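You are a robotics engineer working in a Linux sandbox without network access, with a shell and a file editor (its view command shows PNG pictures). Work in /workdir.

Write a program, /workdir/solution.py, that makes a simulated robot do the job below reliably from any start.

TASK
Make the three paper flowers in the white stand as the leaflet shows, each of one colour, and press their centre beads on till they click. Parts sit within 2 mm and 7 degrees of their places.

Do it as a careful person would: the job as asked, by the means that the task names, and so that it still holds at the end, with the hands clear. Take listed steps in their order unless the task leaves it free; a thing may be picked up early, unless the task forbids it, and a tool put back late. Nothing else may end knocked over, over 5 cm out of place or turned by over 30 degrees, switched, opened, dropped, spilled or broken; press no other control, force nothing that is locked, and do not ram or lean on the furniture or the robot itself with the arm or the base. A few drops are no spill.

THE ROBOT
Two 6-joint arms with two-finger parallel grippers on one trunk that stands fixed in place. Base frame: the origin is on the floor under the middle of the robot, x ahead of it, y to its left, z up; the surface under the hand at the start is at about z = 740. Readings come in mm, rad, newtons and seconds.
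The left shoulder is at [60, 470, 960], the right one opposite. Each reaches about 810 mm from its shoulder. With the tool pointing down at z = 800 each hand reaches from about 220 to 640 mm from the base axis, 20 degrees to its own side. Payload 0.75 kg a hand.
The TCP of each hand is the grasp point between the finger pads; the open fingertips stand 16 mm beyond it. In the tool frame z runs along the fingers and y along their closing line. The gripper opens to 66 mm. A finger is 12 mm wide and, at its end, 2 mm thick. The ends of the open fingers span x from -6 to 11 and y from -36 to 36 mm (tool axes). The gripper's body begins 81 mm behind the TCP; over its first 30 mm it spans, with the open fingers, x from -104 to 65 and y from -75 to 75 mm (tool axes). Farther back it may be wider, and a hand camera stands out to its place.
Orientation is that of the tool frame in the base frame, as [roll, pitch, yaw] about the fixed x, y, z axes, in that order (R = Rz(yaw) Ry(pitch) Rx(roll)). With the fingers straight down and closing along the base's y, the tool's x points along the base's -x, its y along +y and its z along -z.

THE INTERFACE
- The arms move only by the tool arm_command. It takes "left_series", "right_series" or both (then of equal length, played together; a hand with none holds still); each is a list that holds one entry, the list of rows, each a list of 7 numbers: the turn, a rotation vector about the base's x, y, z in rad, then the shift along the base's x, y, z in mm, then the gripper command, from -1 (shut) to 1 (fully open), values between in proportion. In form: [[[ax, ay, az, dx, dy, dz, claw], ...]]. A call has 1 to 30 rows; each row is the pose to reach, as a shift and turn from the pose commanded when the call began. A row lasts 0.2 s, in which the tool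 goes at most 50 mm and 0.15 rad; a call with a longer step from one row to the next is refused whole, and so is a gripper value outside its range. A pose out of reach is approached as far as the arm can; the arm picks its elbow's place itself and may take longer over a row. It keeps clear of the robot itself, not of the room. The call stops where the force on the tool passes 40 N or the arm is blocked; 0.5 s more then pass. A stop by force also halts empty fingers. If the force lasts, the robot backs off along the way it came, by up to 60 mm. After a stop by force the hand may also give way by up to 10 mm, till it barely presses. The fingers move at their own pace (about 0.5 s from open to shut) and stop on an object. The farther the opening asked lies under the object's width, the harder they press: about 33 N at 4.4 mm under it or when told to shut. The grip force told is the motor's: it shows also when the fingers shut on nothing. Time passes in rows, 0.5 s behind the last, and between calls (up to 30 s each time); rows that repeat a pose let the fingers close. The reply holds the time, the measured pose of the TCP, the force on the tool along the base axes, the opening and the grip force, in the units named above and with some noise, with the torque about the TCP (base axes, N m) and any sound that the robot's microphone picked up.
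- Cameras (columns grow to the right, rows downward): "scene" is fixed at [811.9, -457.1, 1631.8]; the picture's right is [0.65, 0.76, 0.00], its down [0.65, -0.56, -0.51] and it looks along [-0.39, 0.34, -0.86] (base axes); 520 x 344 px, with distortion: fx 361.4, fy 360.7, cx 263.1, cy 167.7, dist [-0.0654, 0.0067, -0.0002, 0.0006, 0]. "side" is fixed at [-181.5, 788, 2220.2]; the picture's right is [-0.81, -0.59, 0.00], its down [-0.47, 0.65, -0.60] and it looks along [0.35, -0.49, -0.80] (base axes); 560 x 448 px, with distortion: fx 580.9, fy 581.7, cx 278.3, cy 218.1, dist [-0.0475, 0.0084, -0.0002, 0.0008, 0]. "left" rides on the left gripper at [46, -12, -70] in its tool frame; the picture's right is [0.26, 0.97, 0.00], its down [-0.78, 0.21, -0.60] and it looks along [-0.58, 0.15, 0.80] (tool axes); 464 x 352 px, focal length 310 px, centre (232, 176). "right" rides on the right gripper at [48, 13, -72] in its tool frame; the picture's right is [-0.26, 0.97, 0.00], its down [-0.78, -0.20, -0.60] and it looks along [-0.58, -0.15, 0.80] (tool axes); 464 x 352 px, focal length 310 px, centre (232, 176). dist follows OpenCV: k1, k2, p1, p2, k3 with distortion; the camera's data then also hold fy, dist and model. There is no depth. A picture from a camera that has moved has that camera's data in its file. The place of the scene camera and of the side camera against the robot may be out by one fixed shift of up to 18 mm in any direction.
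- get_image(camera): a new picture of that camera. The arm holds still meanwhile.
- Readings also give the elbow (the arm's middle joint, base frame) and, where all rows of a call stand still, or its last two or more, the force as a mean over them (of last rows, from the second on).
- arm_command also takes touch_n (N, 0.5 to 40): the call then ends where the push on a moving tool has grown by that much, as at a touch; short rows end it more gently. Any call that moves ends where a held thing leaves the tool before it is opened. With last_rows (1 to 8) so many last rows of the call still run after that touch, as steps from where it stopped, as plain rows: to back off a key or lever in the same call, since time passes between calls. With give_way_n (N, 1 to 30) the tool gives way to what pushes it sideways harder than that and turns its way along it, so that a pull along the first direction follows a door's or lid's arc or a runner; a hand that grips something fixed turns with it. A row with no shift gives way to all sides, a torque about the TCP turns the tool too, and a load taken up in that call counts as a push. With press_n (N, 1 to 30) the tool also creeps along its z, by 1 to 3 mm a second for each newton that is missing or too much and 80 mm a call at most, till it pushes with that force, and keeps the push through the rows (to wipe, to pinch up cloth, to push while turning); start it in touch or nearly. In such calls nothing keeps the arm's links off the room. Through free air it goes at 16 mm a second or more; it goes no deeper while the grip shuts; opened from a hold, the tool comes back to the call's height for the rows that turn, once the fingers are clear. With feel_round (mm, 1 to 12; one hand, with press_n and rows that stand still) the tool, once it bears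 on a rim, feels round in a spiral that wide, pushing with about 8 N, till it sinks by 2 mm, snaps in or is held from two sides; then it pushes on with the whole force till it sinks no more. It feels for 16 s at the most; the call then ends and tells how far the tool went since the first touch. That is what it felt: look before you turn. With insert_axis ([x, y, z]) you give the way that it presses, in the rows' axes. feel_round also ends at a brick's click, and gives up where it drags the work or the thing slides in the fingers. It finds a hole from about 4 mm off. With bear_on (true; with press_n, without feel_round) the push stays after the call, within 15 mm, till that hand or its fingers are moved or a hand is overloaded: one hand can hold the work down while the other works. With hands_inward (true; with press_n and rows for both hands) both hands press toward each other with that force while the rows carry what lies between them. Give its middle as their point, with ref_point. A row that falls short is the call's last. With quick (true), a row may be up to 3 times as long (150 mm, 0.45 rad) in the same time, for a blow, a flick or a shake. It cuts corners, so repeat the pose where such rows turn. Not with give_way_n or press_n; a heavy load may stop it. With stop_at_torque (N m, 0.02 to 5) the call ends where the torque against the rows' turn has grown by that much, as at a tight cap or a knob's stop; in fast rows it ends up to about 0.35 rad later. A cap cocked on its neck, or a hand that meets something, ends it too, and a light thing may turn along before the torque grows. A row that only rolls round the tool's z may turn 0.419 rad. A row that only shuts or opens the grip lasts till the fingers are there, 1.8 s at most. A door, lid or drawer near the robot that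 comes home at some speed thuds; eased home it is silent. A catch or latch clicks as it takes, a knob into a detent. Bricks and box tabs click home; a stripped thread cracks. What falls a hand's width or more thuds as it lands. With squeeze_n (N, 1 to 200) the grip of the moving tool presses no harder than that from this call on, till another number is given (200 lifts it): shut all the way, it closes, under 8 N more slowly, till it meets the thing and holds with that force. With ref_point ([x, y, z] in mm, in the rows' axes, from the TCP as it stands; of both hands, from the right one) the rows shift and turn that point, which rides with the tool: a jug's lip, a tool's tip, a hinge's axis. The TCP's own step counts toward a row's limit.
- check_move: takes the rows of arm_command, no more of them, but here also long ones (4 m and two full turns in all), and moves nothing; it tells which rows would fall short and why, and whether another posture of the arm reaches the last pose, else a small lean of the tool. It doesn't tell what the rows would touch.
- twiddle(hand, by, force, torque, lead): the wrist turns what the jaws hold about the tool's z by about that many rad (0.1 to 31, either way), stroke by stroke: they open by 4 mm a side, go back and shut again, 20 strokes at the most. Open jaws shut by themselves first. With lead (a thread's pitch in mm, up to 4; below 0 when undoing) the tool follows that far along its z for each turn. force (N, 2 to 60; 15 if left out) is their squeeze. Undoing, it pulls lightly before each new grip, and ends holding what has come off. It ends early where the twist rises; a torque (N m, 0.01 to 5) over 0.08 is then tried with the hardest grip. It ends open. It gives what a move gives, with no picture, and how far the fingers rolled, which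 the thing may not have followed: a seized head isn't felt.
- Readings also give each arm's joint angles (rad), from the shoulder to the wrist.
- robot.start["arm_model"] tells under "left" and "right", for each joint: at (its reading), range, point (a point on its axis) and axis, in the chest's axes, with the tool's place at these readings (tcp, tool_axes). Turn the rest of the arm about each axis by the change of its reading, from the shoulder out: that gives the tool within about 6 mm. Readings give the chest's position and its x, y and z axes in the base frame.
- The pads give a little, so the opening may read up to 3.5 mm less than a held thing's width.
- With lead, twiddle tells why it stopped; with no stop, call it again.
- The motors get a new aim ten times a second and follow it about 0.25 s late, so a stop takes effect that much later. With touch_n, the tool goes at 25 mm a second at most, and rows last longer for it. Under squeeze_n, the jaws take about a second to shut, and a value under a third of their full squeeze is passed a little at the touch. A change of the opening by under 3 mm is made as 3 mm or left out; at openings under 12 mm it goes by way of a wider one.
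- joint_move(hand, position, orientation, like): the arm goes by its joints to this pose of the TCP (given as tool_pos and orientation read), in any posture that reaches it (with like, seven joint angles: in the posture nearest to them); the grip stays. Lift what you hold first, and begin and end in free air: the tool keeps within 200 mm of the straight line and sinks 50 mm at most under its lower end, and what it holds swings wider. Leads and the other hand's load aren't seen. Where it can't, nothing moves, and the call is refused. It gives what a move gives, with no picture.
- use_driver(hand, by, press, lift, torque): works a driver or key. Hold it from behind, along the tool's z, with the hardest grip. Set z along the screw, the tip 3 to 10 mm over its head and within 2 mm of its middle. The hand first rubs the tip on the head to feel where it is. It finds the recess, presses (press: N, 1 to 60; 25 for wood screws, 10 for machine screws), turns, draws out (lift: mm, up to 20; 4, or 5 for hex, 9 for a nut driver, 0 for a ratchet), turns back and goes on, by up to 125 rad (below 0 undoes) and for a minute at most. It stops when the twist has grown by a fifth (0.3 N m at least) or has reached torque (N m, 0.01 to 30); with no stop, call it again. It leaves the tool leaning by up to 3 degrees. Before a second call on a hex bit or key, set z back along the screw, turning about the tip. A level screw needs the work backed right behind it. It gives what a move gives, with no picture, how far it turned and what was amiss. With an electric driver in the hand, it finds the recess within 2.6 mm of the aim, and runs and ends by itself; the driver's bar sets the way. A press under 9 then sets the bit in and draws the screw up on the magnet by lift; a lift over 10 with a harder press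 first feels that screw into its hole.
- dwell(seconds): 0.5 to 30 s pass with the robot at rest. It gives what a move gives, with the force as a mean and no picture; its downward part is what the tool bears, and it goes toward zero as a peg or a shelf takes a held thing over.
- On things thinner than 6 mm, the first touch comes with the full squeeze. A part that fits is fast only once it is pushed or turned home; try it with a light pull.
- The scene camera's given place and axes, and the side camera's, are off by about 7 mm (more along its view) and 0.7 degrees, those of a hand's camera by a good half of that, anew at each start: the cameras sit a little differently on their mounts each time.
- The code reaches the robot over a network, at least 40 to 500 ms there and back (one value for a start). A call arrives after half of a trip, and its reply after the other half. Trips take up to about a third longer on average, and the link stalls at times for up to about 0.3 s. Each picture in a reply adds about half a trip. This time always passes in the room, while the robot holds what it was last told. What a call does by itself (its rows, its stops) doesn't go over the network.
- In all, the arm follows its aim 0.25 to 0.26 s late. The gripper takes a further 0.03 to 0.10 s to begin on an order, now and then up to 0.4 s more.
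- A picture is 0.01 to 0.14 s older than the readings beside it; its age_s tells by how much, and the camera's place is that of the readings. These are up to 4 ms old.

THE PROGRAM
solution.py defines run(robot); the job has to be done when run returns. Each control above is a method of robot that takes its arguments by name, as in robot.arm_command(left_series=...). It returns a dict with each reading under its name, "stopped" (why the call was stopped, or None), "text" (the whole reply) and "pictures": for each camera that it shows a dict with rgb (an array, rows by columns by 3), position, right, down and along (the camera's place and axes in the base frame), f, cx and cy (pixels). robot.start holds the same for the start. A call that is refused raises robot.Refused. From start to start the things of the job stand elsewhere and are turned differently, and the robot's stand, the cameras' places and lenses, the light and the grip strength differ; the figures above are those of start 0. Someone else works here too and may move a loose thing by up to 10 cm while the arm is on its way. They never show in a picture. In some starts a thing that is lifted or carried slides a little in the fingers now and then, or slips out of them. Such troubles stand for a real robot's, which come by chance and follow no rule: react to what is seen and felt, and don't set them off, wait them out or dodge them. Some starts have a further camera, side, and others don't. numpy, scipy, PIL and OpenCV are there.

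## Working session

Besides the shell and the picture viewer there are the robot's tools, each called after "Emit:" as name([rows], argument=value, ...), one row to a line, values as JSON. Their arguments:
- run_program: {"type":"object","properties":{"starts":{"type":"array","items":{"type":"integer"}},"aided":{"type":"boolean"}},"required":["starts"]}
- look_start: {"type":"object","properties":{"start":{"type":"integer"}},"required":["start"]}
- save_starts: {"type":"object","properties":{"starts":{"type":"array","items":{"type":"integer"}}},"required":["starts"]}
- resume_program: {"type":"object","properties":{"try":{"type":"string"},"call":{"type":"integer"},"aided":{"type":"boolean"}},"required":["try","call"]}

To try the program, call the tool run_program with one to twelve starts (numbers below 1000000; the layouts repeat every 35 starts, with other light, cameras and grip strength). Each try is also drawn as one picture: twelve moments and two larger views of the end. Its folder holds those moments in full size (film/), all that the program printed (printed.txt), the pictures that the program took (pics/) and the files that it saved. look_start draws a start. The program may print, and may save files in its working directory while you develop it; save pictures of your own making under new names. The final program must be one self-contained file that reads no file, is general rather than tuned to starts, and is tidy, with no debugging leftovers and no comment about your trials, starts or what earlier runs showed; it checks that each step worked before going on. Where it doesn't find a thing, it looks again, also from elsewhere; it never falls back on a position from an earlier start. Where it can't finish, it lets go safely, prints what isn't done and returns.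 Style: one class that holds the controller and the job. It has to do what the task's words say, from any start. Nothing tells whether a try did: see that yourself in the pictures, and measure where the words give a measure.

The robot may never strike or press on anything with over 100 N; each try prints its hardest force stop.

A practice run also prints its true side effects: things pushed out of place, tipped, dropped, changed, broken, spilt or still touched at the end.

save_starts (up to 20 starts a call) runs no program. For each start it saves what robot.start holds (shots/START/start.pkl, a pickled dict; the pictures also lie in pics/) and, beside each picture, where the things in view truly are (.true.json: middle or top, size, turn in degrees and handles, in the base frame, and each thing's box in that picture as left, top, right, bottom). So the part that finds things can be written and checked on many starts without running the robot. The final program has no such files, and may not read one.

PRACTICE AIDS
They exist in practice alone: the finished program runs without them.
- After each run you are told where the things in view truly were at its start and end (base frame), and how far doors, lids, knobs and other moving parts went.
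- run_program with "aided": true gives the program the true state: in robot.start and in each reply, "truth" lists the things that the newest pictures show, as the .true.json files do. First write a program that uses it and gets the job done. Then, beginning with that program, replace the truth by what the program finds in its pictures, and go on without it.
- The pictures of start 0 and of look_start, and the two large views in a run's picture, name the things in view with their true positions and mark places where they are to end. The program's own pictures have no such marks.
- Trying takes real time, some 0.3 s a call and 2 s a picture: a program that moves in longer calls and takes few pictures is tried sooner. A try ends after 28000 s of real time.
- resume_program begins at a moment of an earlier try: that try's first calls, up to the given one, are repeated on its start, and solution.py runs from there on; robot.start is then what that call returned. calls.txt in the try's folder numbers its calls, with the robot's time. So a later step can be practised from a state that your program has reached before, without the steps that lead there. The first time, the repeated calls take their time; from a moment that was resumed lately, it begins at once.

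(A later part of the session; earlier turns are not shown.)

```bash
cd /workdir && cat src/c1_vision.py
```

```text
# ---------------------------------------------------------------- seeing

def blur(image, sigma):
    return cv2.GaussianBlur(np.asarray(image, np.float32), (0, 0), sigma)


def grow(mask, pixels):
    """Widens a mask by so many pixels, or narrows it if that is below zero."""
    disc = cv2.getStructuringElement(cv2.MORPH_ELLIPSE, (2 * abs(pixels) + 1,) * 2)
    return (cv2.dilate if pixels > 0 else cv2.erode)(mask.astype(np.uint8), disc) > 0


def white_of(pictures):
    """The colour of the brightest neutral things in some pictures, where they aren't overexposed."""
    pixels = np.concatenate([cv2.blur(rgb.astype(np.float32), (5, 5))[~grow(rgb.max(2) > 250, 3)] for rgb in pictures])
    floor = pixels.min(1)
    return np.median(pixels[floor >= np.percentile(floor, 95)], 0)


def colour_mask(shot, colour):
    """Pixels of one hue, whatever their brightness."""
    if colour not in shot.masks:
        smooth = blur(shot.image, 0.8) + 0.015
        red, blue = np.log(smooth[..., 0] / smooth[..., 1]), np.log(smooth[..., 2] / smooth[..., 1])
        hue, least = np.radians(TINTS[colour][0]), TINTS[colour][1]
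        strength = red * np.cos(hue) + blue * np.sin(hue)
        stray = np.abs(blue * np.cos(hue) - red * np.sin(hue))
        shot.masks[colour] = ((strength > least) & (stray < 0.04 + 0.24 * strength)
                              & (smooth.max(2) > 0.08) & shot.clear)
    return shot.masks[colour]


def blobs(mask, least):
    """The mask's connected patches, each as an array of (column, row)."""
    count, labels = cv2.connectedComponents(grow(grow(mask, 1), -1).astype(np.uint8))
    sizes = np.bincount(labels.ravel(), minlength=count)
    return [np.argwhere(labels == k)[:, ::-1].astype(float) for k in range(1, count) if sizes[k] >= least]


def project(shot, points):
    local = apply(invert(shot.pose), points)
    return local[..., :2] / np.maximum(local[..., 2:], 5.0) * shot.focal + shot.centre


def rays(shot, pixels):
    flat = (np.asarray(pixels, float) - shot.centre) / shot.focal
    return np.concatenate([flat, np.ones_like(flat[..., :1])], -1) @ shot.pose[:3, :3].T


def on_level(shot, pixels, height):
    """Where the pixels' rays meet a level plane."""
    eye, ways = shot.pose[:3, 3], rays(shot, pixels)
    return eye + ways * ((height - eye[2]) / np.minimum(ways[..., 2], -0.05))[..., None]


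def scale_at(shot, point):
    """Pixels a millimetre at a point."""
    return shot.focal / max(apply(invert(shot.pose), point)[2], 5.0)


def window(shot, points, margin):
    """The part of the picture round some points, as left, top, right, bottom."""
    pixels, size = project(shot, points), shot.image.shape[1::-1]
    low = np.clip(pixels.min(0) - margin, 0, size).astype(int)
    return (*low, *np.clip(pixels.max(0) + margin + 1, 0, size).astype(int))


def crop(image, box):
    return image[box[1]:box[3], box[0]:box[2]]


def render(shot, shape, pose, box, sigma=1.0):
    """How much of each pixel in the box the shape covers."""
    size, fine = (box[2] - box[0], box[3] - box[1]), 3
    pixels = ((project(shot, apply(pose, shape.points)) - box[:2] + 0.5) * fine - 0.5) * 16
    pieces = np.split(np.round(pixels).astype(np.int32), shape.cuts)
    canvas = np.zeros((size[1] * fine, size[0] * fine), np.uint8)
    for piece in pieces[:shape.solids]:
        cv2.fillConvexPoly(canvas, cv2.convexHull(piece), 255, 8, 4)
    for piece in pieces[shape.solids:shape.solids + shape.sheets]:
        cv2.fillPoly(canvas, [piece], 255, 8, 4)
    rims = pieces[shape.solids + shape.sheets:]
    for pair in zip(rims[::2], rims[1::2]):
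        area, common = cv2.intersectConvexConvex(*(cv2.convexHull(rim.astype(np.float32)) for rim in pair))
        if area > 0:
            cv2.fillConvexPoly(canvas, np.round(common).astype(np.int32), 0, 8, 4)
    return blur(cv2.resize(canvas, size, interpolation=cv2.INTER_AREA), sigma) / 255


def unmix(image, model, clear):
    """Each pixel's share of the thing's colour against the colour beside it, and how sure that is."""
    def local_colour(where):
        weight = (where & clear).astype(np.float32)
        return blur(image * weight[..., None], 2.5) / (blur(weight, 2.5)[..., None] + 1e-6), blur(weight, 2.5) > 0.01

    (inner, has_inner), (outer, has_outer) = local_colour(model > 0.88), local_colour(model < 0.06)
    ii, io, oo = (inner * inner).sum(2), (inner * outer).sum(2), (outer * outer).sum(2)
    pi, po = (image * inner).sum(2), (image * outer).sum(2)
    slack = 2e-3 * ii * oo / (ii + oo + 1e-6) + 1e-5
    ii, io, oo, pi, po = ii + slack, io + slack, oo + slack, pi + slack, po + slack
    own, other = np.maximum(pi * oo - po * io, 0), np.maximum(po * ii - pi * io, 0)
    contrast = (ii * oo - io * io) / np.maximum(ii, oo)
    return own / (own + other + 1e-12), contrast / (contrast + 0.03 ** 2) * (has_inner & has_outer & clear)


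def fit(shape, colours, pose, shots, trust=(30.0, 30.0, 0.6, 1.0), stages=(3.0, 1.5, 0, 0)):
    """Moves a shape till its outline matches the pictures.

    A stage above zero matches the colour masks blurred by so many pixels, a zero the fine edges.
    Trust is the expected error of the given pose: place and height (mm), tilt and spin (rad).
    Returns the pose and the share of the outline's area that still disagrees.
    """
    first, miss = pose, 9.0
    stiffness = np.diag(1 / np.repeat(trust, (2, 1, 2, 1)) ** 2)

    def moved(start, step):
        axes = start[:3, :3] @ turn(step[3:])
        return frame(apply(start, shape.centre) + step[:3] - axes @ shape.centre, axes)

    for stage in stages:
        sigma, views = max(stage, 1.0), []
        for shot in shots:
            box = window(shot, apply(pose, shape.points), 6 + 3 * stage)
            if min(box[2] - box[0], box[3] - box[1]) < 10:
                continue
            clear = crop(shot.clear, box)
            mask = crop(np.any([colour_mask(shot, colour) for colour in colours], 0), box)
            if stage:
                seen, weight = blur(mask, sigma) / (blur(clear, sigma) + 1e-6), clear.astype(np.float32)
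            else:
                seen, weight = unmix(crop(shot.image, box), render(shot, shape, pose, box), clear)
            views.append((shot, box, seen, weight, mask))
        if not views:
            return pose, 9.0
        pixel = sigma / scale_at(views[0][0], apply(pose, shape.centre))
        probes = np.diag([0.6 * pixel] * 3 + [2.5 * pixel / shape.size] * 3)
        for _ in range(4 if stage else 2):
            gone = np.r_[apply(pose, shape.centre) - apply(first, shape.centre),
                         first[:3, :3].T @ turn_between(first, pose)]
            normal, pull = stiffness.copy(), -stiffness @ gone
            for shot, box, seen, weight, _ in views:
                error = seen - render(shot, shape, pose, box, sigma)
                slopes = np.array([(render(shot, shape, moved(pose, probe), box, sigma)
                                    - render(shot, shape, moved(pose, -probe), box, sigma)).ravel() / (2 * probe.sum())
                                   for probe in probes])
                weighted = slopes * (4 * sigma * weight / (1 + (error / 0.4) ** 2)).ravel()
                normal += weighted @ slopes.T
                pull += weighted @ error.ravel()
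            step = np.linalg.solve(normal, pull)
            step /= max(1.0, length(step[3:]) / 0.3)
            pose = moved(pose, step)
            if (np.abs(step) < 0.3 * probes.diagonal()).all():
                break
    wrong = total = 0.0
    for shot, box, _, _, mask in views:
        model, clear = render(shot, shape, pose, box), crop(shot.clear, box)
        near = grow(model > 0.5, 4) & clear
        wrong += np.clip(np.abs(blur(mask, 1.0) - model) * 2 - 0.5, 0, 1)[near].sum()
        total += model[clear].sum()
    return pose, wrong / total if total > 20 else 9.0


def refit(kind, colour, pose, shots, reach=3.0):
    """Fits a part near its known pose; it keeps its height and tilt unless the pictures clearly tell otherwise."""
    shape, spin = SHAPES[kind], 1e-4 if kind in ROUND else 0.2
    free, free_miss = fit(shape, [colour], pose, shots, (reach, 3, 0.15, spin), (reach + 1, 2, 0, 0))
    start = frame([*apply(free, shape.centre)[:2], apply(pose, shape.centre)[2]], pose[:3, :3]) @ frame(-shape.centre)
    start = start @ frame(axes=rotation(2, (pose[:3, :3].T @ turn_between(pose, free))[2]))
    kept, kept_miss = fit(shape, [colour], start, shots, (2, 1e-3, 1e-4, spin), (1.5, 0, 0))
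    changed = abs((apply(free, shape.centre) - apply(kept, shape.centre))[2]) > 2.5 or free[:3, 2] @ pose[:3, 2] < 0.996
    return (free, free_miss) if changed and free_miss < kept_miss - 0.01 else (kept, kept_miss)


def petal_guesses(shot, colour):
    """Flat-lying cups or collars that could explain the patches of one colour."""
    guesses = []
    for pixels in blobs(colour_mask(shot, colour), 60):
        spots = on_level(shot, pixels, BOARD_Z + 6)
        middle = spots.mean(0)
        offsets = (spots - middle)[:, :2]
        radii = length(offsets)
        reach = np.percentile(radii, 97) * 1.03
        if not 10 < reach < 38:
            continue
        outer = radii > 0.75 * reach
        spin = np.angle((radii[outer] ** 4 * np.exp(6j * heading(offsets[outer]))).sum()) / 6
        kinds = ["collar"] if colour == "green" else sorted(CUPS, key=lambda k: abs(np.log(SHAPES[k].radius / reach)))
        guesses.append((kinds[0], frame(middle - 6 * UP, rotation(2, spin))))
    return guesses


def sample(image, pixels, outside=0):
    """The image's values at the pixels."""
    columns, rows = np.moveaxis(np.round(np.clip(pixels, -9, 9999)).astype(int), -1, 0)
    inside = (columns >= 0) & (columns < image.shape[1]) & (rows >= 0) & (rows < image.shape[0])
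    values = image[np.where(inside, rows, 0), np.where(inside, columns, 0)]
    values[~inside] = outside
    return values


def shown(shot, shape, pose):
    """The share of a shape that is in the picture and not behind a finger."""
    return sample(shot.clear, project(shot, apply(pose, shape.points))).mean()


def without(shot, *bodies):
    """The same picture with the convex hulls of some sets of points left out."""
    hidden = np.zeros(shot.clear.shape, np.uint8)
    for points in bodies:
        if apply(invert(shot.pose), points)[:, 2].max() > 5:
            cv2.fillConvexPoly(hidden, cv2.convexHull(np.round(project(shot, points)).astype(np.int32)), 1)
    clear = shot.clear & (hidden == 0)
    return Record(**{**vars(shot), "clear": clear, "masks": {name: mask & clear for name, mask in shot.masks.items()}})
```

```bash
cd /workdir && cat src/c2_find.py
```

```text
# ---------------------------------------------------------------- finding things

# The table is mapped on a level grid, with x along the rows and y along the columns.
CELL = 2.0
GRID = np.stack(np.meshgrid(np.arange(200, 841, CELL), np.arange(-560, 561, CELL), indexing="ij"), -1)


def from_above(shots, picture_of, height):
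    """What each picture shows at the grid's points at one height; NaN where it doesn't show them."""
    views = []
    for shot in shots:
        to_world = np.array([[0, CELL, GRID[0, 0, 0]], [CELL, 0, GRID[0, 0, 1]], [0, 0, height], [0, 0, 1]])
        lens = np.array([[shot.focal, 0, shot.centre[0]], [0, shot.focal, shot.centre[1]], [0, 0, 1]])
        picture = np.where(shot.clear, picture_of(shot), np.nan).astype(np.float32)
        views.append(cv2.warpPerspective(picture, lens @ invert(shot.pose)[:3] @ to_world, GRID.shape[1::-1],
                                         flags=cv2.WARP_INVERSE_MAP | cv2.INTER_LINEAR, borderValue=np.nan))
    return np.array(views)


def mean_view(shots, picture_of, height):
    """The mean of the views from above; it fades to zero where few pictures see."""
    views = from_above(shots, picture_of, height)
    return (np.nansum(views, 0) / (np.isfinite(views).sum(0) + 0.25)).astype(np.float32)


def votes(shots, colour, height):
    return mean_view(shots, lambda shot: colour_mask(shot, colour), height)


def edge_view(shots, height):
    """The slopes, along x and y, of how much the table looks like white board."""
    def whiteness(shot):
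        logs = np.log(blur(shot.image, 1.0) + 0.03)
        return logs[..., 0] - 0.5 * logs[..., 1]

    views = from_above(shots, whiteness, height)
    slopes = [np.clip(np.gradient(views, axis=axis), -0.05, 0.05) / 0.05 for axis in (1, 2)]
    return [(np.nansum(slope, 0) / (np.isfinite(slope).sum(0) + 0.5)).astype(np.float32) for slope in slopes]


def best_match(maps, pattern, reach, angles, allowed=True):
    """The level pose at which a pattern, a function of its own coordinates and its angle, fits the maps best."""
    steps = np.arange(-(reach // CELL), reach // CELL + 1) * CELL
    offsets = np.stack(np.meshgrid(steps, steps, indexing="ij"), -1)

    def attempt(angle):
        kernels = pattern(*np.moveaxis(offsets @ rotation(2, angle)[:2, :2], -1, 0), angle)
        score = sum(cv2.filter2D(values, -1, np.float32(kernel), borderType=cv2.BORDER_CONSTANT)
                    for values, kernel in zip(maps, kernels))
        cell = np.unravel_index(np.argmax(np.where(allowed, score, -np.inf)), score.shape)
        return score[cell], angle, cell

    coarse = max(map(attempt, angles))[1]
    score, angle, cell = max(map(attempt, coarse + (angles[1] - angles[0]) * np.linspace(-0.6, 0.6, 7)))
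    return score, frame([*GRID[cell], 0], rotation(2, angle))


def outline_pattern(half_u, half_v):
    """The inward slopes along the edges of a bright rectangle."""
    def pattern(u, v, angle):
        along_u = -np.sign(u) * np.exp(-((np.abs(u) - half_u) / 3) ** 2) * (np.abs(v) < half_v)
        along_v = -np.sign(v) * np.exp(-((np.abs(v) - half_v) / 3) ** 2) * (np.abs(u) < half_u)
        total = np.abs(along_u).sum() + np.abs(along_v).sum()
        return np.tensordot(rotation(2, angle)[:2, :2], [along_u, along_v], 1) / total
    return pattern


def card_pattern(u, v, _):
    beyond = np.maximum(np.abs(u) - 98, np.abs(v) - 27)
    inside, border = beyond < 0, (beyond > 0) & (beyond < 6)
    return [inside / inside.sum() - 0.5 * border / border.sum()]


def find_boards(shots):
    slopes, angles = edge_view(shots, BOARD_Z), np.radians(np.arange(-15, 16, 1.5))
    found = [best_match(slopes, outline_pattern(*BOARD_HALF), 190, angles, GRID[..., 1] * MIRROR[side] > 100)
             for side in SIDES]
    return [pose for _, pose in found]


def find_easel(shots):
    """The middle of the leaflet's lower edge, with x pointing into it."""
    def pattern(u, v, angle):
        edge = np.exp(-(u / 4) ** 2) * (np.abs(v) < 205)
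        return np.multiply.outer([np.cos(angle), np.sin(angle)], edge / edge.sum())

    allowed = (GRID[..., 0] > 600) & (np.abs(GRID[..., 1]) < 200)
    return best_match(edge_view(shots, TABLE_Z + 3), pattern, 210, np.radians(np.arange(-30, 31, 1.5)), allowed)[1]


def easel_body(easel):
    """The corners of the space that the leaflet and its prop take up."""
    return apply(easel, np.r_[box_corners((-3, 190), (-215, 215), [TABLE_Z]), box_corners((125, 145), (-215, 215), [1005])])


def find_card(shots, height, allowed=True):
    """The pose of the card's upper face if it lies level at that height, else None."""
    score, pose = best_match([votes(shots, "green", height)], card_pattern, 112, np.radians(np.arange(0, 180, 4)), allowed)
    return shifted(pose, height * UP) if score > 0.45 else None


def dots(shot, size):
    """How much darker each pixel is than its surroundings, for spots up to a size in pixels."""
    grey = blur(shot.image.mean(2), 0.7)
    around = cv2.morphologyEx(grey, cv2.MORPH_CLOSE, cv2.getStructuringElement(cv2.MORPH_ELLIPSE, (size | 1,) * 2))
    return 1 - grey / (around + 1e-3)


def find_bare_stand(shots, allowed=True):
    """The stand by its three holes and its outline."""
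    def holes(shot):
        return dots(shot, int(16 * shot.focal / (shot.pose[2, 3] - STAND_Z)))

    def pattern(u, v, angle):
        spots = sum(np.exp(-((u - k * PITCH) ** 2 + v ** 2) / 3 ** 2) for k in (-1, 0, 1))
        plain = (np.abs(u) < 95) & (np.abs(v) < 22)
        return [spots / spots.sum() - 3 * plain / plain.sum(), *outline_pattern(*STAND_HALF)(u, v, angle)]

    maps = [mean_view(shots, holes, STAND_Z - 3), *edge_view(shots, STAND_Z)]
    score, pose = best_match(maps, pattern, 116, np.radians(np.arange(0, 180, 3)), allowed)
    return shifted(pose, STAND_Z * UP) if score > 0.35 else None


def find_dressed_stand(shots, allowed):
    """The stand by the card in it, of which the flowers may hide much."""
    def covered(shot):
        return np.any([colour_mask(shot, colour) for colour in COLOURS], 0)

    bare = [Record(**{**vars(shot), "clear": shot.clear & ~grow(covered(shot), 2), "masks": {}}) for shot in shots]
    return find_card(bare, STAND_Z, allowed)


def peaks(values, least, apart, most):
    """The places of a map's highest peaks."""
    values, places = values.copy(), []
    while values.max() > least and len(places) < most:
        places.append(GRID[np.unravel_index(np.argmax(values), values.shape)])
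        values[length(GRID - places[-1]) < apart] = 0
    return places


def best_views(shots, shape, pose, count=3):
    """The pictures that show the most of a shape, largest."""
    worth = [shown(shot, shape, pose) ** 4 * scale_at(shot, pose[:3, 3]) for shot in shots]
    return [shots[k] for k in np.argsort(worth)[::-1][:count] if shown(shots[k], shape, pose) > 0.5]


def resting(shape, place, axes, floor):
    """The pose of a shape with its middle over a place and its lowest point on the floor."""
    pose = frame([*place[:2], 0] - axes @ shape.centre, axes)
    return shifted(pose, (floor - lowest(shape, pose)) * UP)


def lowest(shape, pose):
    return apply(pose, shape.points)[:, 2].min()


def lying_guesses(kind):
    """Rounds of orientations that a loose part may have, the likeliest first."""
    quarters = np.arange(4) * np.pi / 2
    if kind == "bead":
        return [[np.eye(3), *(rotation(2, quarters + 0.4) @ rotation(1, np.pi / 2))]]
    if kind == "stem":
        return [rotation(2, np.arange(16) * np.pi / 8) @ rotation(1, np.pi / 2)]
    spins = rotation(2, np.arange(3) * SIXTH / 3)
    return [spins, [rotation(2, a) @ rotation(1, 0.6) @ spin for a in quarters for spin in spins[:2]]]


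def fit_loose(kinds, colour, place, floor, shots):
    """The best fit, as (miss, kind, pose), of a part that lies near a place, any way round."""
    shape = SHAPES[kinds[0]]
    views = best_views(shots, shape, resting(shape, place, lying_guesses(kinds[0])[0][0], floor))
    trust = (8.0, 8.0, 0.6, 1e-3 if kinds[0] in ROUND else 1.0)
    best = 9.0, None, None
    for doubt, guesses in zip((0.0, 0.01), lying_guesses(kinds[0])):
        if not views or best[0] < 0.08 or 0.7 < best[0] < 9:
            break
        tries = [(*fit(SHAPES[kind], [colour], resting(SHAPES[kind], place, axes, floor), views[:2], trust, (2.5,)), kind)
                 for kind in kinds for axes in guesses]
        for pose, _, kind in sorted(tries, key=lambda attempt: attempt[1])[:3 if kinds[0] in ROUND else 2]:
            pose, miss = fit(SHAPES[kind], [colour], pose, views, trust, (1.2, 0))
            if miss + doubt < best[0] and -12 < lowest(SHAPES[kind], pose) - floor < 17:
                best = miss + doubt, kind, pose
    return best


def find_loose(shots, colour, kinds, floor, allowed):
    """Parts of one colour, one for each of the kinds, that lie at about a floor's height, as (kind, pose)."""
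    found, kinds = [], list(kinds)
    seen = votes(shots, colour, floor + 7) * allowed
    for _ in range(len(kinds) + 3):
        likely = blur(seen, 2) - blur(seen, 9) if "bead" in kinds else blur(seen, 7 / CELL)
        if not kinds or likely.max() < 0.1:
            break
        place = GRID[np.unravel_index(np.argmax(likely), likely.shape)]
        miss, kind, pose = fit_loose(sorted(set(kinds)), colour, place, floor, shots)
        print('loose', colour, place, kind, round(float(miss), 3))  # DEBUG
        seen[length(GRID - place) < 12] = 0
        if miss < (0.3 if kind in ROUND else 0.2):
            found.append((kind, pose))
            kinds.remove(kind)
            for *spot, _, radius in as_balls(kind, pose):
                seen[length(GRID - spot) < radius + 8] = 0
    return found


def plainness(shots):
    """For each point of the grid, how far the table round it is bare and flat."""
    def smoothness(shot):
        slopes = np.array(np.gradient(np.log(blur(shot.image, 1.0) + 0.03), axis=(0, 1)))
        return 1 - np.minimum(np.sqrt((slopes ** 2).sum((0, 3))) / 0.08, 1)

    plain = np.pad(mean_view(shots, smoothness, (TABLE_Z + BOARD_Z) / 2) > 0.6, 1)
    return CELL * cv2.distanceTransform(plain.astype(np.uint8), cv2.DIST_L2, 5)[1:-1, 1:-1]


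def on_grid(values, points):
    """A map's values under some points."""
    return sample(values, (points[..., 1::-1] - GRID[0, 0, ::-1]) / CELL)


def block_under(foot):
    return foot[:3, 3] * [1, 1, 0] + box_corners((-12, 12), (-12, 12), (BOARD_Z, BOARD_Z + BLOCK))


def find_standing_stems(shots):
    """Stems that stand in their blocks."""
    shaft = np.mean([votes(shots, "green", BOARD_Z + height) for height in (35, 50, 65, 80, 92)], 0)
    block = blur(votes(shots, "wood", BOARD_Z + BLOCK - 4), 3)
    seen = (blur(shaft, 0.7) - blur(shaft, 4)) * (block > 0.15)
    return [frame([*place, BOARD_Z]) for place in peaks(seen, 0.28, 25, 3)]


def logs_at(shot, points):
    """The logarithms of the colours that a picture shows at an array of points."""
    if "logs" not in vars(shot):
        shot.logs = np.log(blur(shot.image, 0.5) + 0.03)
    pixels = project(shot, points).astype(np.float32)
    return cv2.remap(shot.logs, pixels[..., 0], pixels[..., 1], cv2.INTER_LINEAR, borderMode=cv2.BORDER_REPLICATE)


def in_clear(shot, points):
    return sample(shot.clear, project(shot, points))


def woodenness(logs):
    """How much logarithms of colours look like the pins' pale wood, from 0 to 1."""
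    red, blue = logs[..., 0] - logs[..., 1], logs[..., 2] - logs[..., 1]
    strength, stray = 0.47 * red - 0.88 * blue, 0.88 * red + 0.47 * blue
    return (np.exp(-(stray / (0.05 + 0.15 * np.abs(strength))) ** 2)
            * np.clip(np.minimum(strength - 0.02, 0.7 - strength) / 0.08, 0, 1))


def greenness(logs):
    """How much logarithms of colours look like the card, a stem or a collar, from 0 to 1."""
    red, blue = logs[..., 0] - logs[..., 1], logs[..., 2] - logs[..., 1]
    strength, stray = -0.62 * red - 0.78 * blue, 0.78 * red - 0.62 * blue
    return np.exp(-(stray / (0.08 + 0.4 * np.abs(strength))) ** 4) * np.clip((strength - 0.1) / 0.25, 0, 1)


def search(score, guess, reach, step, axes=np.eye(3)):
    """The place with the best score within a reach, along each of three axes, of a guess; and that score."""
    for spans, stride in ((np.array(reach), step), (np.minimum(reach, 1.2 * step), step / 5)):
        steps = np.meshgrid(*(np.arange(-count, count + 1) * stride for count in np.round(spans / stride)))
        places = guess + np.stack(steps, -1).reshape(-1, 3) @ axes.T
        scores = np.concatenate([score(part[:, None]) for part in np.array_split(places, len(places) // 9000 + 1)])
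        guess = places[np.argmax(scores)]
    return guess, scores.max()


def find_hole(shot, guess, reach):
    """The middle of a countersunk hole of the bare stand within reach of a guess, at the guess's height, or None."""
    def rim(places, radius, sunk):
        inner, outer = (places + ring(radius + step, -sunk, count=32) for step in (-0.35, 0.35))
        return (np.tanh((logs_at(shot, outer) - logs_at(shot, inner)).mean(-1) / 0.15) * in_clear(shot, outer)).mean(1)

    place, score = search(lambda places: rim(places, 4.1, 0.9) + 0.7 * rim(places, 5.15, 0), guess, (reach, reach, 0), 0.4)
    print('hole score', score.round(2))  # DEBUG
    return place if score > 0.5 else None


def find_card_hole(shot, guess, reach):
    """The middle of a hole of the stand under the card, within reach of a guess and at its height, or None."""
    way = guess - shot.pose[:3, 3]
    walled = np.clip(ring(RECESS, 0, count=32) @ way / -way[2] - 0.2, 0, 1)

    def rim(places):
        rims = [places + ring(radius, height, count=32) for height in (RECESS, 0) for radius in (5.2, 6.1)]
        within, card, floor, wall = (logs_at(shot, points) for points in rims)
        upper = np.tanh(length(card - within) / 0.7) + np.maximum(greenness(card) - greenness(within), 0)
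        lower = np.tanh((floor - wall).mean(-1) / 0.7)
        return ((upper * greenness(card) + walled * lower) * in_clear(shot, rims[1])).mean(1)

    place, score = search(rim, guess, (reach, reach, 0), 0.4)
    print('card hole score', score.round(2))  # DEBUG
    if score < 0.5:
        return None
    bore = find_hole(shot, place, 0.4)
    return place if bore is None else bore


def find_pin(shot, guess, reach):
    """The middle of a pin's top within reach of a guess, at the guess's height, or None."""
    far = np.clip(1.3 + 3 * ring(1, 0, count=32) @ unit((guess - shot.pose[:3, 3]) * [1, 1, 0]), 0, 1)

    def tip(places):
        rims = [places + ring(radius, -sunk, count=32) for radius, sunk in ((1.0, 0.0), (2.1, 0.7), (2.9, 1.0), (3.5, 1.0))]
        top, inner, outer, beyond = (logs_at(shot, rim) for rim in rims)
        edge = np.tanh(length(outer - inner) / 0.35) * in_clear(shot, rims[2])
        wooden = np.maximum(woodenness(top), np.clip(top.min(-1) / 0.1 + 0.5, 0, 1)).mean(1) + woodenness(inner).mean(1)
        return (edge * (0.25 + far * (1 - woodenness(beyond)))).sum(1) / (0.25 + far).sum() * np.sqrt(wooden / 2)

    place, score = search(tip, guess, (reach, reach, 0), 0.35)
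    print('pin score', score.round(2))  # DEBUG
    return place if score > 0.5 else None


def fit_edges(shot, outline, strength, moved, doubts, reaches, start=0.0):
    """Moves an outline onto the strongest edges near it, round by round, each with its reach in pixels.

    outline(pose) gives points and their outward ways; strength(inner, outer) rates the edge between points;
    moved(x) gives the pose for some offsets, which are expected to stay within their doubts.
    Returns the pose, how well each point found its edge (0 to 1), and the offsets.
    """
    x = np.zeros(len(doubts)) + start
    for reach in reaches:
        points, outward = outline(moved(x))
        slopes = project(shot, points + 0.5 * outward) - project(shot, points - 0.5 * outward)
        pixel = (outward / length(slopes)[:, None])[:, None]
        steps = np.arange(-reach, reach + 0.01, 0.1)
        lines = points[:, None] + steps[:, None] * pixel
        strengths = strength(lines - 1.3 * pixel, lines + 1.3 * pixel)
        best = np.argmax(strengths * (1 - 0.3 * (steps / reach) ** 2), 1)
        crests = np.maximum(strengths - 0.7 * strengths[np.arange(len(best)), best][:, None], 0) * (np.abs(steps - steps[best, None]) < 2)
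        edges = project(shot, points) + unit(slopes) * ((crests @ steps) / (crests.sum(1) + 1e-9))[:, None]
        weights = np.clip(strengths.max(1) / 0.25 - 0.3, 0, 1)

        def gaps(x):
            return ((project(shot, outline(moved(x))[0]) - edges) * unit(slopes)).sum(1)

        def misfits(x):
            return np.r_[gaps(x) * weights / max(0.4, reach / 6), x / doubts]

        x = least_squares(misfits, x, loss="cauchy", x_scale=doubts, ftol=1e-3).x
    return moved(x), weights * np.exp(-(gaps(x) / 0.9) ** 2), x


def find_rim(shot, guess):
    """The stand's pose, from above and near a guess, by the outer edge of its white rim; or None."""
    points = np.r_[box_corners(np.linspace(-96, 96, 33), (-34, 34), [0]), box_corners((-105, 105), np.linspace(-26, 26, 12), [0])]
    outward = np.sign(points) * (np.abs(points) > (100, 30, 0))

    def strength(inner, outer):
        way = unit(outer - inner)
        rim = np.minimum(logs_at(shot, inner).mean(-1), logs_at(shot, inner - 2.5 * way).mean(-1) + 0.1)
        return 1.5 * (rim - logs_at(shot, outer).mean(-1)) * in_clear(shot, outer + way) * in_clear(shot, inner - 3 * way)

    pose, found, _ = fit_edges(shot, lambda pose: (apply(pose, points), outward @ pose[:3, :3].T), strength,
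                               lambda x: shifted(guess, x[:3]) @ frame(axes=rotation(2, x[3])), (9, 9, 4, 0.1), (16, 8, 3, 2))
    sides = found[:66].reshape(-1, 2).sum(0)
    print('rim', sides.round(1), found[66:].sum().round(1))  # DEBUG
    return pose if sides.min() > 5 and found[66:].sum() > 3 else None


# Bands of a stem's outline as seen from above it: heights, radius, and angles from its right side toward the eye.
STEM_OUTLINE = np.concatenate([box_corners(*band) for band in (
    (np.linspace(3, 62, 16), [3.5], (0, np.pi)), ([0.4], [3.45], np.linspace(0.12, 0.88, 9) * np.pi),
    ([SHOULDER_Z], [6.92], np.linspace(-0.25, 1.25, 32) * np.pi), (np.linspace(105, 124, 10), [2.48], (0, np.pi)),
    ([STEM - 0.7], [2.48], np.linspace(1.15, 1.85, 10) * np.pi))])


def find_held_stem(shot, guess):
    """The pose of a stem that stands in the fingers, near a guess, or None. Its foot may be behind a finger."""
    heights, radii, angles = STEM_OUTLINE.T[..., None]
    along = guess[:3, 2]
    side = unit(np.cross(shot.tool[:3, 1], along))
    axes = np.stack([side, np.cross(along, side), along], 1)
    pinch = guess[:3, 3] + along * ((apply(shot.tool, FINGERTIPS - 8 * UP) - guess[:3, 3]) @ along)

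    def moved(x):
        swing = turn(axes[:, :2] @ x[3:])
        return frame(pinch + axes @ x[:3] + swing @ (guess[:3, 3] - pinch), swing @ guess[:3, :3])

    def outline(pose):
        right = unit(np.cross(pose[:3, 2], shot.pose[:3, 3] - pose[:3, 3]))
        outward = np.cos(angles) * right + np.sin(angles) * np.cross(right, pose[:3, 2])
        return pose[:3, 3] + heights * pose[:3, 2] + radii * outward, outward

    def strength(inner, outer):
        within, beyond = logs_at(shot, inner), logs_at(shot, outer)
        shaded = np.clip((beyond - within).min(-1) / 0.4, 0, 1) * (heights > 25) * (heights < SHOULDER_Z)
        own = np.where(radii < 3, woodenness(within), np.maximum(greenness(within), shaded))
        shows = np.where(heights < SHOULDER_Z, in_clear(shot, outer), sample(np.ones_like(shot.clear), project(shot, outer)))
        return length(beyond - within) * own * shows

    def shoulder(places):
        inner, outer = (logs_at(shot, places + ring(radius, 0, count=24) @ axes.T) for radius in (6.1, 7.9))
        return (np.tanh(length(outer - inner) / 0.7) * greenness(inner)).mean(1)

    top = search(shoulder, apply(guess, (SHOULDER_Z + 6) * UP), (11, 2, 13), 1.0, axes)[0]
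    doubts, tries = np.array([1.5, 1.0, 3.0, 0.03, 0.025]), []
    for pivot in (0.0, 0.07, -0.07, 0.16, -0.16, 0.28, -0.28):
        shift = (top - apply(moved(np.array([0, 0, 0, 0, pivot])), SHOULDER_Z * UP)) @ axes
        pose, found, x = fit_edges(shot, outline, strength, moved, doubts, (9, 5, 2.5, 2), np.r_[shift, 0, pivot])
        tries.append((found.sum() - np.log1p((x / doubts) ** 2).sum(), pose, found))
    _, pose, found = max(tries, key=lambda attempt: attempt[0])
    print('stem found', *(part.sum().round(1) for part in np.split(found, [32, 41, 73, 93])))  # DEBUG
    on_shoulder = heights[:, 0] == SHOULDER_Z
    return pose if found[on_shoulder].sum() > 14 and found[~on_shoulder].sum() > 9 else None


def stalk_view(shot, pose, *clutter):
    """A picture made fit for matching a stem's green part: its shoulder counts even before the fingers, its pin doesn't."""
    everything = Record(**{**vars(shot), "clear": np.ones_like(shot.clear), "masks": {}})
    shoulder = ~without(everything, apply(pose, ring(10, SHOULDER_Z))).clear
    everything.clear = without(shot, *clutter).clear | (shoulder & ~grow(shot.clear, 5))
    return without(everything, apply(pose, rings((3.3, SHOULDER_Z), (3.5, STEM + 1))))
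```

```bash
cd /workdir && ls runs/026_start0 | head -20; cat dev/off.py dev/y6.py dev/fake.py dev/lay.py
```

```text
base.pkl
calls.txt
film
film.png
log.pkl
marks.pkl
pics
printed.txt
shots.pkl
solution.py
trace.txt
import sys,glob,pickle,time,json,os
os.environ['OMP_NUM_THREADS']='1'; os.environ['OPENBLAS_NUM_THREADS']='1'
_f='/tmp/all%d.py'%os.getuid(); _s=''.join(open(f).read() for f in sorted(glob.glob('/workdir/src/[a-y]*.py'))+['/workdir/dev/rec.py']); open(_f,'w').write(_s); exec(compile(_s,_f,'exec'))
sys.path.insert(0,'/workdir/dev'); from mont import mont; from plot import plot; from lay import layout
np.set_printoptions(precision=2,suppress=True,linewidth=220); cv2.setNumThreads(1)
def bgr(shot,g=0.8): return (np.clip(shot.image*0.85,0,1)**g*255).astype(np.uint8)[...,::-1].copy()
def outline(im,shot,shape,pose,col=(0,0,255),s=1):
    a=render(shot,shape,pose,(0,0,464,352),0.5); a=cv2.resize(a,None,fx=s,fy=s,interpolation=cv2.INTER_LINEAR)
    c,_=cv2.findContours((a>.5).astype(np.uint8),cv2.RETR_LIST,cv2.CHAIN_APPROX_NONE); cv2.drawContours(im,c,-1,col,1)
def loadF(st,path=None):
    F=Florist.__new__(Florist); F.__dict__=pickle.load(open(path or f'/tmp/F{st}.pkl','rb')); return F
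def stateF(run,call='end'): return _restore('/workdir/runs/'+run,call)
class _Shots:
    def __init__(s,S): s.S=S
    def __len__(s): return len(s.S)
    def __getitem__(s,i):
        x=Record(**vars(s.S[i])); x.masks={}
        if x.image.ndim<3: x.image=(cv2.imdecode(x.image,1)/x.white).astype(np.float32); x.clear=np.unpackbits(x.clear).reshape(352,464)>0
        else: x.image=x.image.astype(np.float32)
        return x
def shots_of(run): return _Shots(pickle.load(open(f'/workdir/runs/{run}/shots.pkl','rb')))
def log_of(run): return pickle.load(open(f'/workdir/runs/{run}/log.pkl','rb'))
def rectify(s,T,xr,yr,k=8,gamma=0.8):
    xs=np.arange(*xr,1/k); ys=np.arange(*yr,1/k); P=np.dstack([*np.meshgrid(xs,ys),np.zeros((len(ys),len(xs)))])
    px=project(s,apply(T,P)).astype(np.float32); return cv2.remap(bgr(s,gamma),px[...,0],px[...,1],cv2.INTER_CUBIC)
def newF(st):
    """the state after the survey of one of the recorded starts, in the present form"""
    G=loadF(st,f'/workdir/states/G{st}.pkl'); F=Florist(Record(start=pickle.load(open(f'/workdir/shots/{st}/start.pkl','rb'))))
    F.overview=G.overview
    for h,a in F.arms.items():
        for k in ('mount','white','aim','grip','synced','parked','errors','model','joints','opening'): setattr(a,k,getattr(G.arms[h],k))
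        a.shot=[s for s in F.overview if s.side==h][-1]
    F.reply=G.reply; F.rounds=1; F.find_furniture(); F.stand.pose=G.stand.pose; F.stand.sure=True
    if F.stand.pose[1,0]<0: F.stand.pose=F.stand.pose@frame(axes=rotation(2,np.pi))
    F.spot_parts(F.parts,F.overview); F.robot=None
    return F
exec(open('/workdir/dev/off.py').read())
B,OK,n0=pickle.load(open('/tmp/body.pkl','rb'))
th=np.linspace(0,np.pi/2,10); N=np.c_[np.cos(th),0*th,np.sin(th)]
def pts(w):
    boxes=((-2,9,w/2+2,6,16),(-19,29,w/2+37,-80,-32),*HAND_BOXES)
    return np.array([box_corners((x0,x1),(-h,h),(z0,z1)) for x0,x1,h,z0,z1 in boxes])
def gaps(T,w,c):
    P=apply(T,pts(w).reshape(-1,3)).reshape(-1,8,3)-[c[0],0,c[1]]
    return (P@N.T).min(1).max(1)
def basegap(side,T,w):
    P=apply(T,pts(w).reshape(-1,3)); return length(P[:,:2]-SHOULDER[side][:2]).min()
sel=[b for b in B if abs(b[1][1,3])<300]
def res(x): return np.array([(gaps(T,w,x[:2])-x[2:]).min() for s,T,w in sel]+list((x[2:]-10)/30))
r=least_squares(res,[160,820,10,10,10,10,10,10],loss='soft_l1',f_scale=2); x=r.x; print(x); e=res(x)[:len(sel)]; print(np.percentile(e,[0,5,25,50,75,95,100]))
for i,(s,T,w) in enumerate(B):
    g=gaps(T,w,x[:2])-x[2:]
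    if abs(g.min())>5 or i>=n0: print(i,s[0],_p(T),g.round(0),round(basegap(s,T,w)))
o=np.array([(gaps(T,66,x[:2])-x[2:]).min() for s,T in OK]); print(np.sort(o)[:20])
"""A kinematic stand-in for the robot with drawn pictures, to catch bugs in the flow. usage: fake.py start seed mishap_rate"""
exec(open('/workdir/dev/off.py').read())
import copy
RGB={'purple':(.55,.42,.78),'pink':(.95,.55,.7),'yellow':(.95,.82,.3),'green':(.3,.45,.25),'brown':(.36,.24,.17)}
PIN=make_shape([rings((2.5,100),(2.5,125.3),(1.8,126))]); HOLE=make_shape([ring(4.1,-1),ring(4.1,-1.1)][:1]+[rings((4.1,-1),(4.1,-1.1))]); SINK=make_shape([rings((4.9,0),(4.9,-.1))])
class Fake:
    class Refused(Exception): pass
    def __init__(s,F,seed,rate):
        s.F=F; s.rng=np.random.default_rng(seed); s.rate=rate; s.aim={h:a.aim for h,a in F.arms.items()}; s.q={h:a.joints for h,a in F.arms.items()}; s.w={h:66. for h in SIDES}; s.t=0
        s.parts=[Record(kind=p.kind,colour=p.colour,pose=shifted(p.pose,s.rng.normal(size=3)*[.7,.7,0]),placed=False) for p in F.parts]; s.stand=shifted(F.stand.pose,[1.5,-1,0]); s.held={h:None for h in SIDES}; s.start=s.rep(); s.worst=[]
    def tool(s,h): return s.F.tool_pose(h,s.q[h])
    def rep(s,stopped=None,text=''):
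        r={'stopped':stopped,'text':text+(stopped or ''),'clock':s.t}
        for h in SIDES:
            T=forward(h,s.q[h]); r[h+'_tool_pos']=list(T[:3,3]); r[h+'_joint angles']=joint_readings(h,s.q[h]); r[h+'_grip_width']=s.w[h]; r[h+'_ft_force']=[0,0,0]
        return r
    def near_axis(s,p):
        for c,x,d in FLOWERS:
            foot=s.stand@frame([x,0,-d])
            if length((p.pose-foot)[:2,3])<3 and p.pose[2,2]>.95: return foot
    def drop(s,h,slip=False):
        p=s.held[h][0]; s.held[h]=None; foot=s.near_axis(p); sh=SHAPES[p.kind]
        if not slip and p.kind=='card' and length((p.pose-s.stand)[:3,3])<9: print('   FAKE card',_p(invert(s.stand)@p.pose)); p.pose=s.stand@frame([0,float(os.environ.get('CARD',0)),-3]); p.placed=True
        elif not slip and foot is not None and p.pose[2,3]<foot[2,3]+(126 if p.kind!='stem' else 35):
            print('   FAKE on',p.kind,_p(invert(foot)@p.pose)); p.pose=frame(apply(foot,STACK[p.kind][0]*UP),rotation(2,heading(p.pose[:,0]))); p.placed=p.kind!='stem'
        else:
            c=apply(p.pose,sh.centre)+(s.rng.normal(size=3)*25 if slip else 0)
            while slip and (s.F.floor_under(c,sh.size/2)==STAND_Z or on_grid(s.F.plain,c[None])[0]<sh.radius): c=c+s.rng.normal(size=3)*15*[1,1,0]; c[:2]=np.clip(c[:2],[300,-400],[650,400])
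            side=p.kind=='stem' or p.kind=='bead' and (p.pose[2,2]<.8 or slip)
            p.pose=resting(sh,c,side_axes(p.kind,s.rng.uniform(0,6.3) if slip else heading(p.pose[:,2])) if side else rotation(2,heading(p.pose[:,0])),s.F.floor_under(c)); print('   FAKE fell',p.kind,_p(p.pose),'side' if side else '')
    def step(s,h,T,jm=False):
        c=inverse(h,T)
        if not(c[2]>0.1 and abs(c[5])<3.1 and c[1]<-.12 and c[4]<2.199): print('   FAKE limit',h,c)
        assert np.abs(c-inverse(h,s.aim[h])).max()<.8 or jm,(c,s.q[h])
        sag,fr=joint_loads(h,s.q[h]); q=after_friction(s.q[h],c,sag+np.outer([-1,1],fr),.2)[0]+s.rng.normal(size=6)*2e-4; s.aim[h]=T; text=''
        if s.held[h]:
            p,g=s.held[h]; pose=s.F.tool_pose(h,q)@g; foot=s.near_axis(p)
            if p.kind=='bead' and foot is not None and pose[2,3]<foot[2,3]+116.8 and p.pose[2,3]>foot[2,3]+110: return 'a click' if pose[2,3]<foot[2,3]+100 else ''
            p.pose=pose
        s.q[h]=q; return text
    def joint_move(s,hand,position,orientation,like): s.step(hand,frame(position,Rotation.from_euler('xyz',orientation).as_matrix()),True); s.t+=2; return s.rep()
    def arm_command(s,**k):
        text=''
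        for h in SIDES:
            if h+'_series' not in k: continue
            a=s.aim[h]; rows=k[h+'_series'][0]; assert 1<=len(rows)<=30
            for r in rows:
                T=frame(a[:3,3]+r[3:6],turn(r[:3])@a[:3,:3]); assert length((T-s.aim[h])[:3,3])<50 and length(turn_between(T,s.aim[h]))<.15,(length((T-s.aim[h])[:3,3]),length(turn_between(T,s.aim[h])))
                far=length((T-s.aim[h])[:3,3])>30; text+=s.step(h,T); w=(r[6]+1)*33; s.t+=.2; tool=s.tool(h)
                if s.held[h] and w>0: s.drop(h)
                if w==0 and not s.held[h] and s.w[h]>0:
                    for p in s.parts:
                        if not p.placed and length(as_balls(p.kind,p.pose)[:,:3]-apply(tool,[3.6,0,11])).min()<(12 if p.kind in ROUND else 14): s.held[h]=(p,invert(tool)@p.pose)
                s.w[h]=GRASPS[s.held[h][0].kind].width-1 if s.held[h] else w
                B=np.concatenate([as_balls(p.kind,p.pose) for p in s.parts if not(s.held[h] and s.held[h][0] is p)]+[s.F.fixtures,as_balls('stand',s.stand)]); B=B[length(B[:,:3]-tool[:3,3])<250]
                if len(B):
                    gap=(hand_gap(apply(invert(tool),B[:,:3]),max(s.w[h],w))-B[:,3]); 
                    if gap.min()<-2.5: print('   FAKE touch %.1f at'%gap.min(),B[np.argmin(gap)],_p(tool))
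                if far and s.rng.random()<s.rate:
                    if s.held[h]: s.drop(h,True); s.w[h]=0; s.aim[h]=forward(h,s.q[h]); return s.rep('the held thing left the tool')
                    p=s.parts[s.rng.integers(19)]; d=s.rng.normal(size=3)*45*[1,1,0]
                    if not p.placed and p.kind not in('card','stem') and on_grid(s.F.plain,(p.pose[:3,3]+d)[None])[0]>SHAPES[p.kind].radius and s.F.floor_under(p.pose[:3,3]+d)==s.F.floor_under(p.pose[:3,3]): p.pose=shifted(p.pose,d); print('   FAKE moved',p.kind,p.colour,d)
        s.t+=.8; return s.rep(None,text)
    def get_image(s,camera):
        h=camera; tool=s.tool(h); shot=Record(pose=tool@s.F.arms[h].model.mount,focal=310.,centre=np.array([231.5,175.5]),image=np.zeros((352,464,3))); im=np.full((352,464,3),.62,np.float32)
        def draw(shape,pose,rgb):
            if apply(invert(shot.pose),apply(pose,shape.hull if hasattr(shape,'hull') else shape.points))[:,2].max()<20: return
            box=window(shot,apply(pose,shape.points),3)
            if min(box[2]-box[0],box[3]-box[1])<3: return
            a=render(shot,shape,pose,box,.6)[...,None]; c=crop(im,box); c[:]=c*(1-a)+a*rgb
        draw(SHAPES['stand'],s.stand,(.95,.95,.95))
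        for x in (-70,0,70): draw(SINK,s.stand@frame([x,0,-3]),(.8,.8,.8)); draw(HOLE,s.stand@frame([x,0,-3]),(.15,.15,.15))
        for b in s.F.blocks: draw(make_shape([b]),frame(),(.8,.63,.45))
        L=[(apply(p.pose,SHAPES[p.kind].centre)[2],SHAPES[p.kind],p.pose,RGB[p.colour]) for p in s.parts]+[(apply(p.pose,[0,0,122])[2],PIN,p.pose,(.9,.78,.58)) for p in s.parts if p.kind=='stem']
        for _,sh,pose,c in sorted(L,key=lambda l:l[0]): draw(sh,pose,c)
        draw(finger_shape(s.w[h]),tool,(.1,.1,.1)); s.t+=.3
        if s.held[h] and s.held[h][0].kind=='stem': draw(make_shape([rings((6,98),(7,100))]),s.held[h][0].pose,RGB['green']); draw(PIN,s.held[h][0].pose,(.9,.78,.58))
        return {'pictures':{h:dict(rgb=np.clip(im*s.F.arms[h].white+s.rng.normal(size=im.shape)*1.5,0,255).astype(np.uint8),f=310.,cx=232,cy=176)},'text':''}
st=int(sys.argv[1]); F=loadF(st,f'/workdir/states/H{st}.pkl'); F.laid=None; K=Fake(F,int(sys.argv[2]),float(sys.argv[3])); F.robot=_Rec(K); F.take_readings(K.start)
d=f'/workdir/runs/fake{st}'; os.makedirs(d,exist_ok=True); os.chdir(d); _work(F); print('placed',sum(p.placed for p in K.parts))
import json,glob,numpy as np
def layout(s):
    T={}
    for f in sorted(glob.glob(f'/workdir/shots/{s%35}/pics/*.true.json')):
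        for t in json.load(open(f))['things']: T[(t['name'],tuple(t['centre']))]=t
    return list(T.values())
if __name__=='__main__':
  for s in range(35):
    L=layout(s); st=[t for t in L if 'stand' in t['name']]; cd=[t for t in L if 'card' in t['name']]
    if not st: print(s,'no stand'); continue
    c=np.array(st[0]['centre'][:2]); y=st[0]['yaw']; u=np.array([np.cos(np.radians(y)),np.sin(np.radians(y))])
    o=f"{s:2d} ({c[0]:.0f},{c[1]:4.0f}) y{y:4.0f}"
    for sh in([60,470],[60,-470]):
        o+='  | '+' '.join('%3.0f'%np.linalg.norm(c+k*66*u-sh) for k in(-1,0,1))+' w%3.0f'%min(np.linalg.norm(c+k*115*u-sh) for k in(-1,1))
    far=[(t['name'].split()[0],round(min(np.linalg.norm(np.array(t['centre'][:2])-sh) for sh in([60,470],[60,-470])))) for t in L]
    print(o,cd and (cd[0]['centre'][:2],cd[0]['yaw']),[f for f in far if f[1]>660],[(t['name'].split()[0],t['tilt']) for t in L if t['tilt']>8])
```

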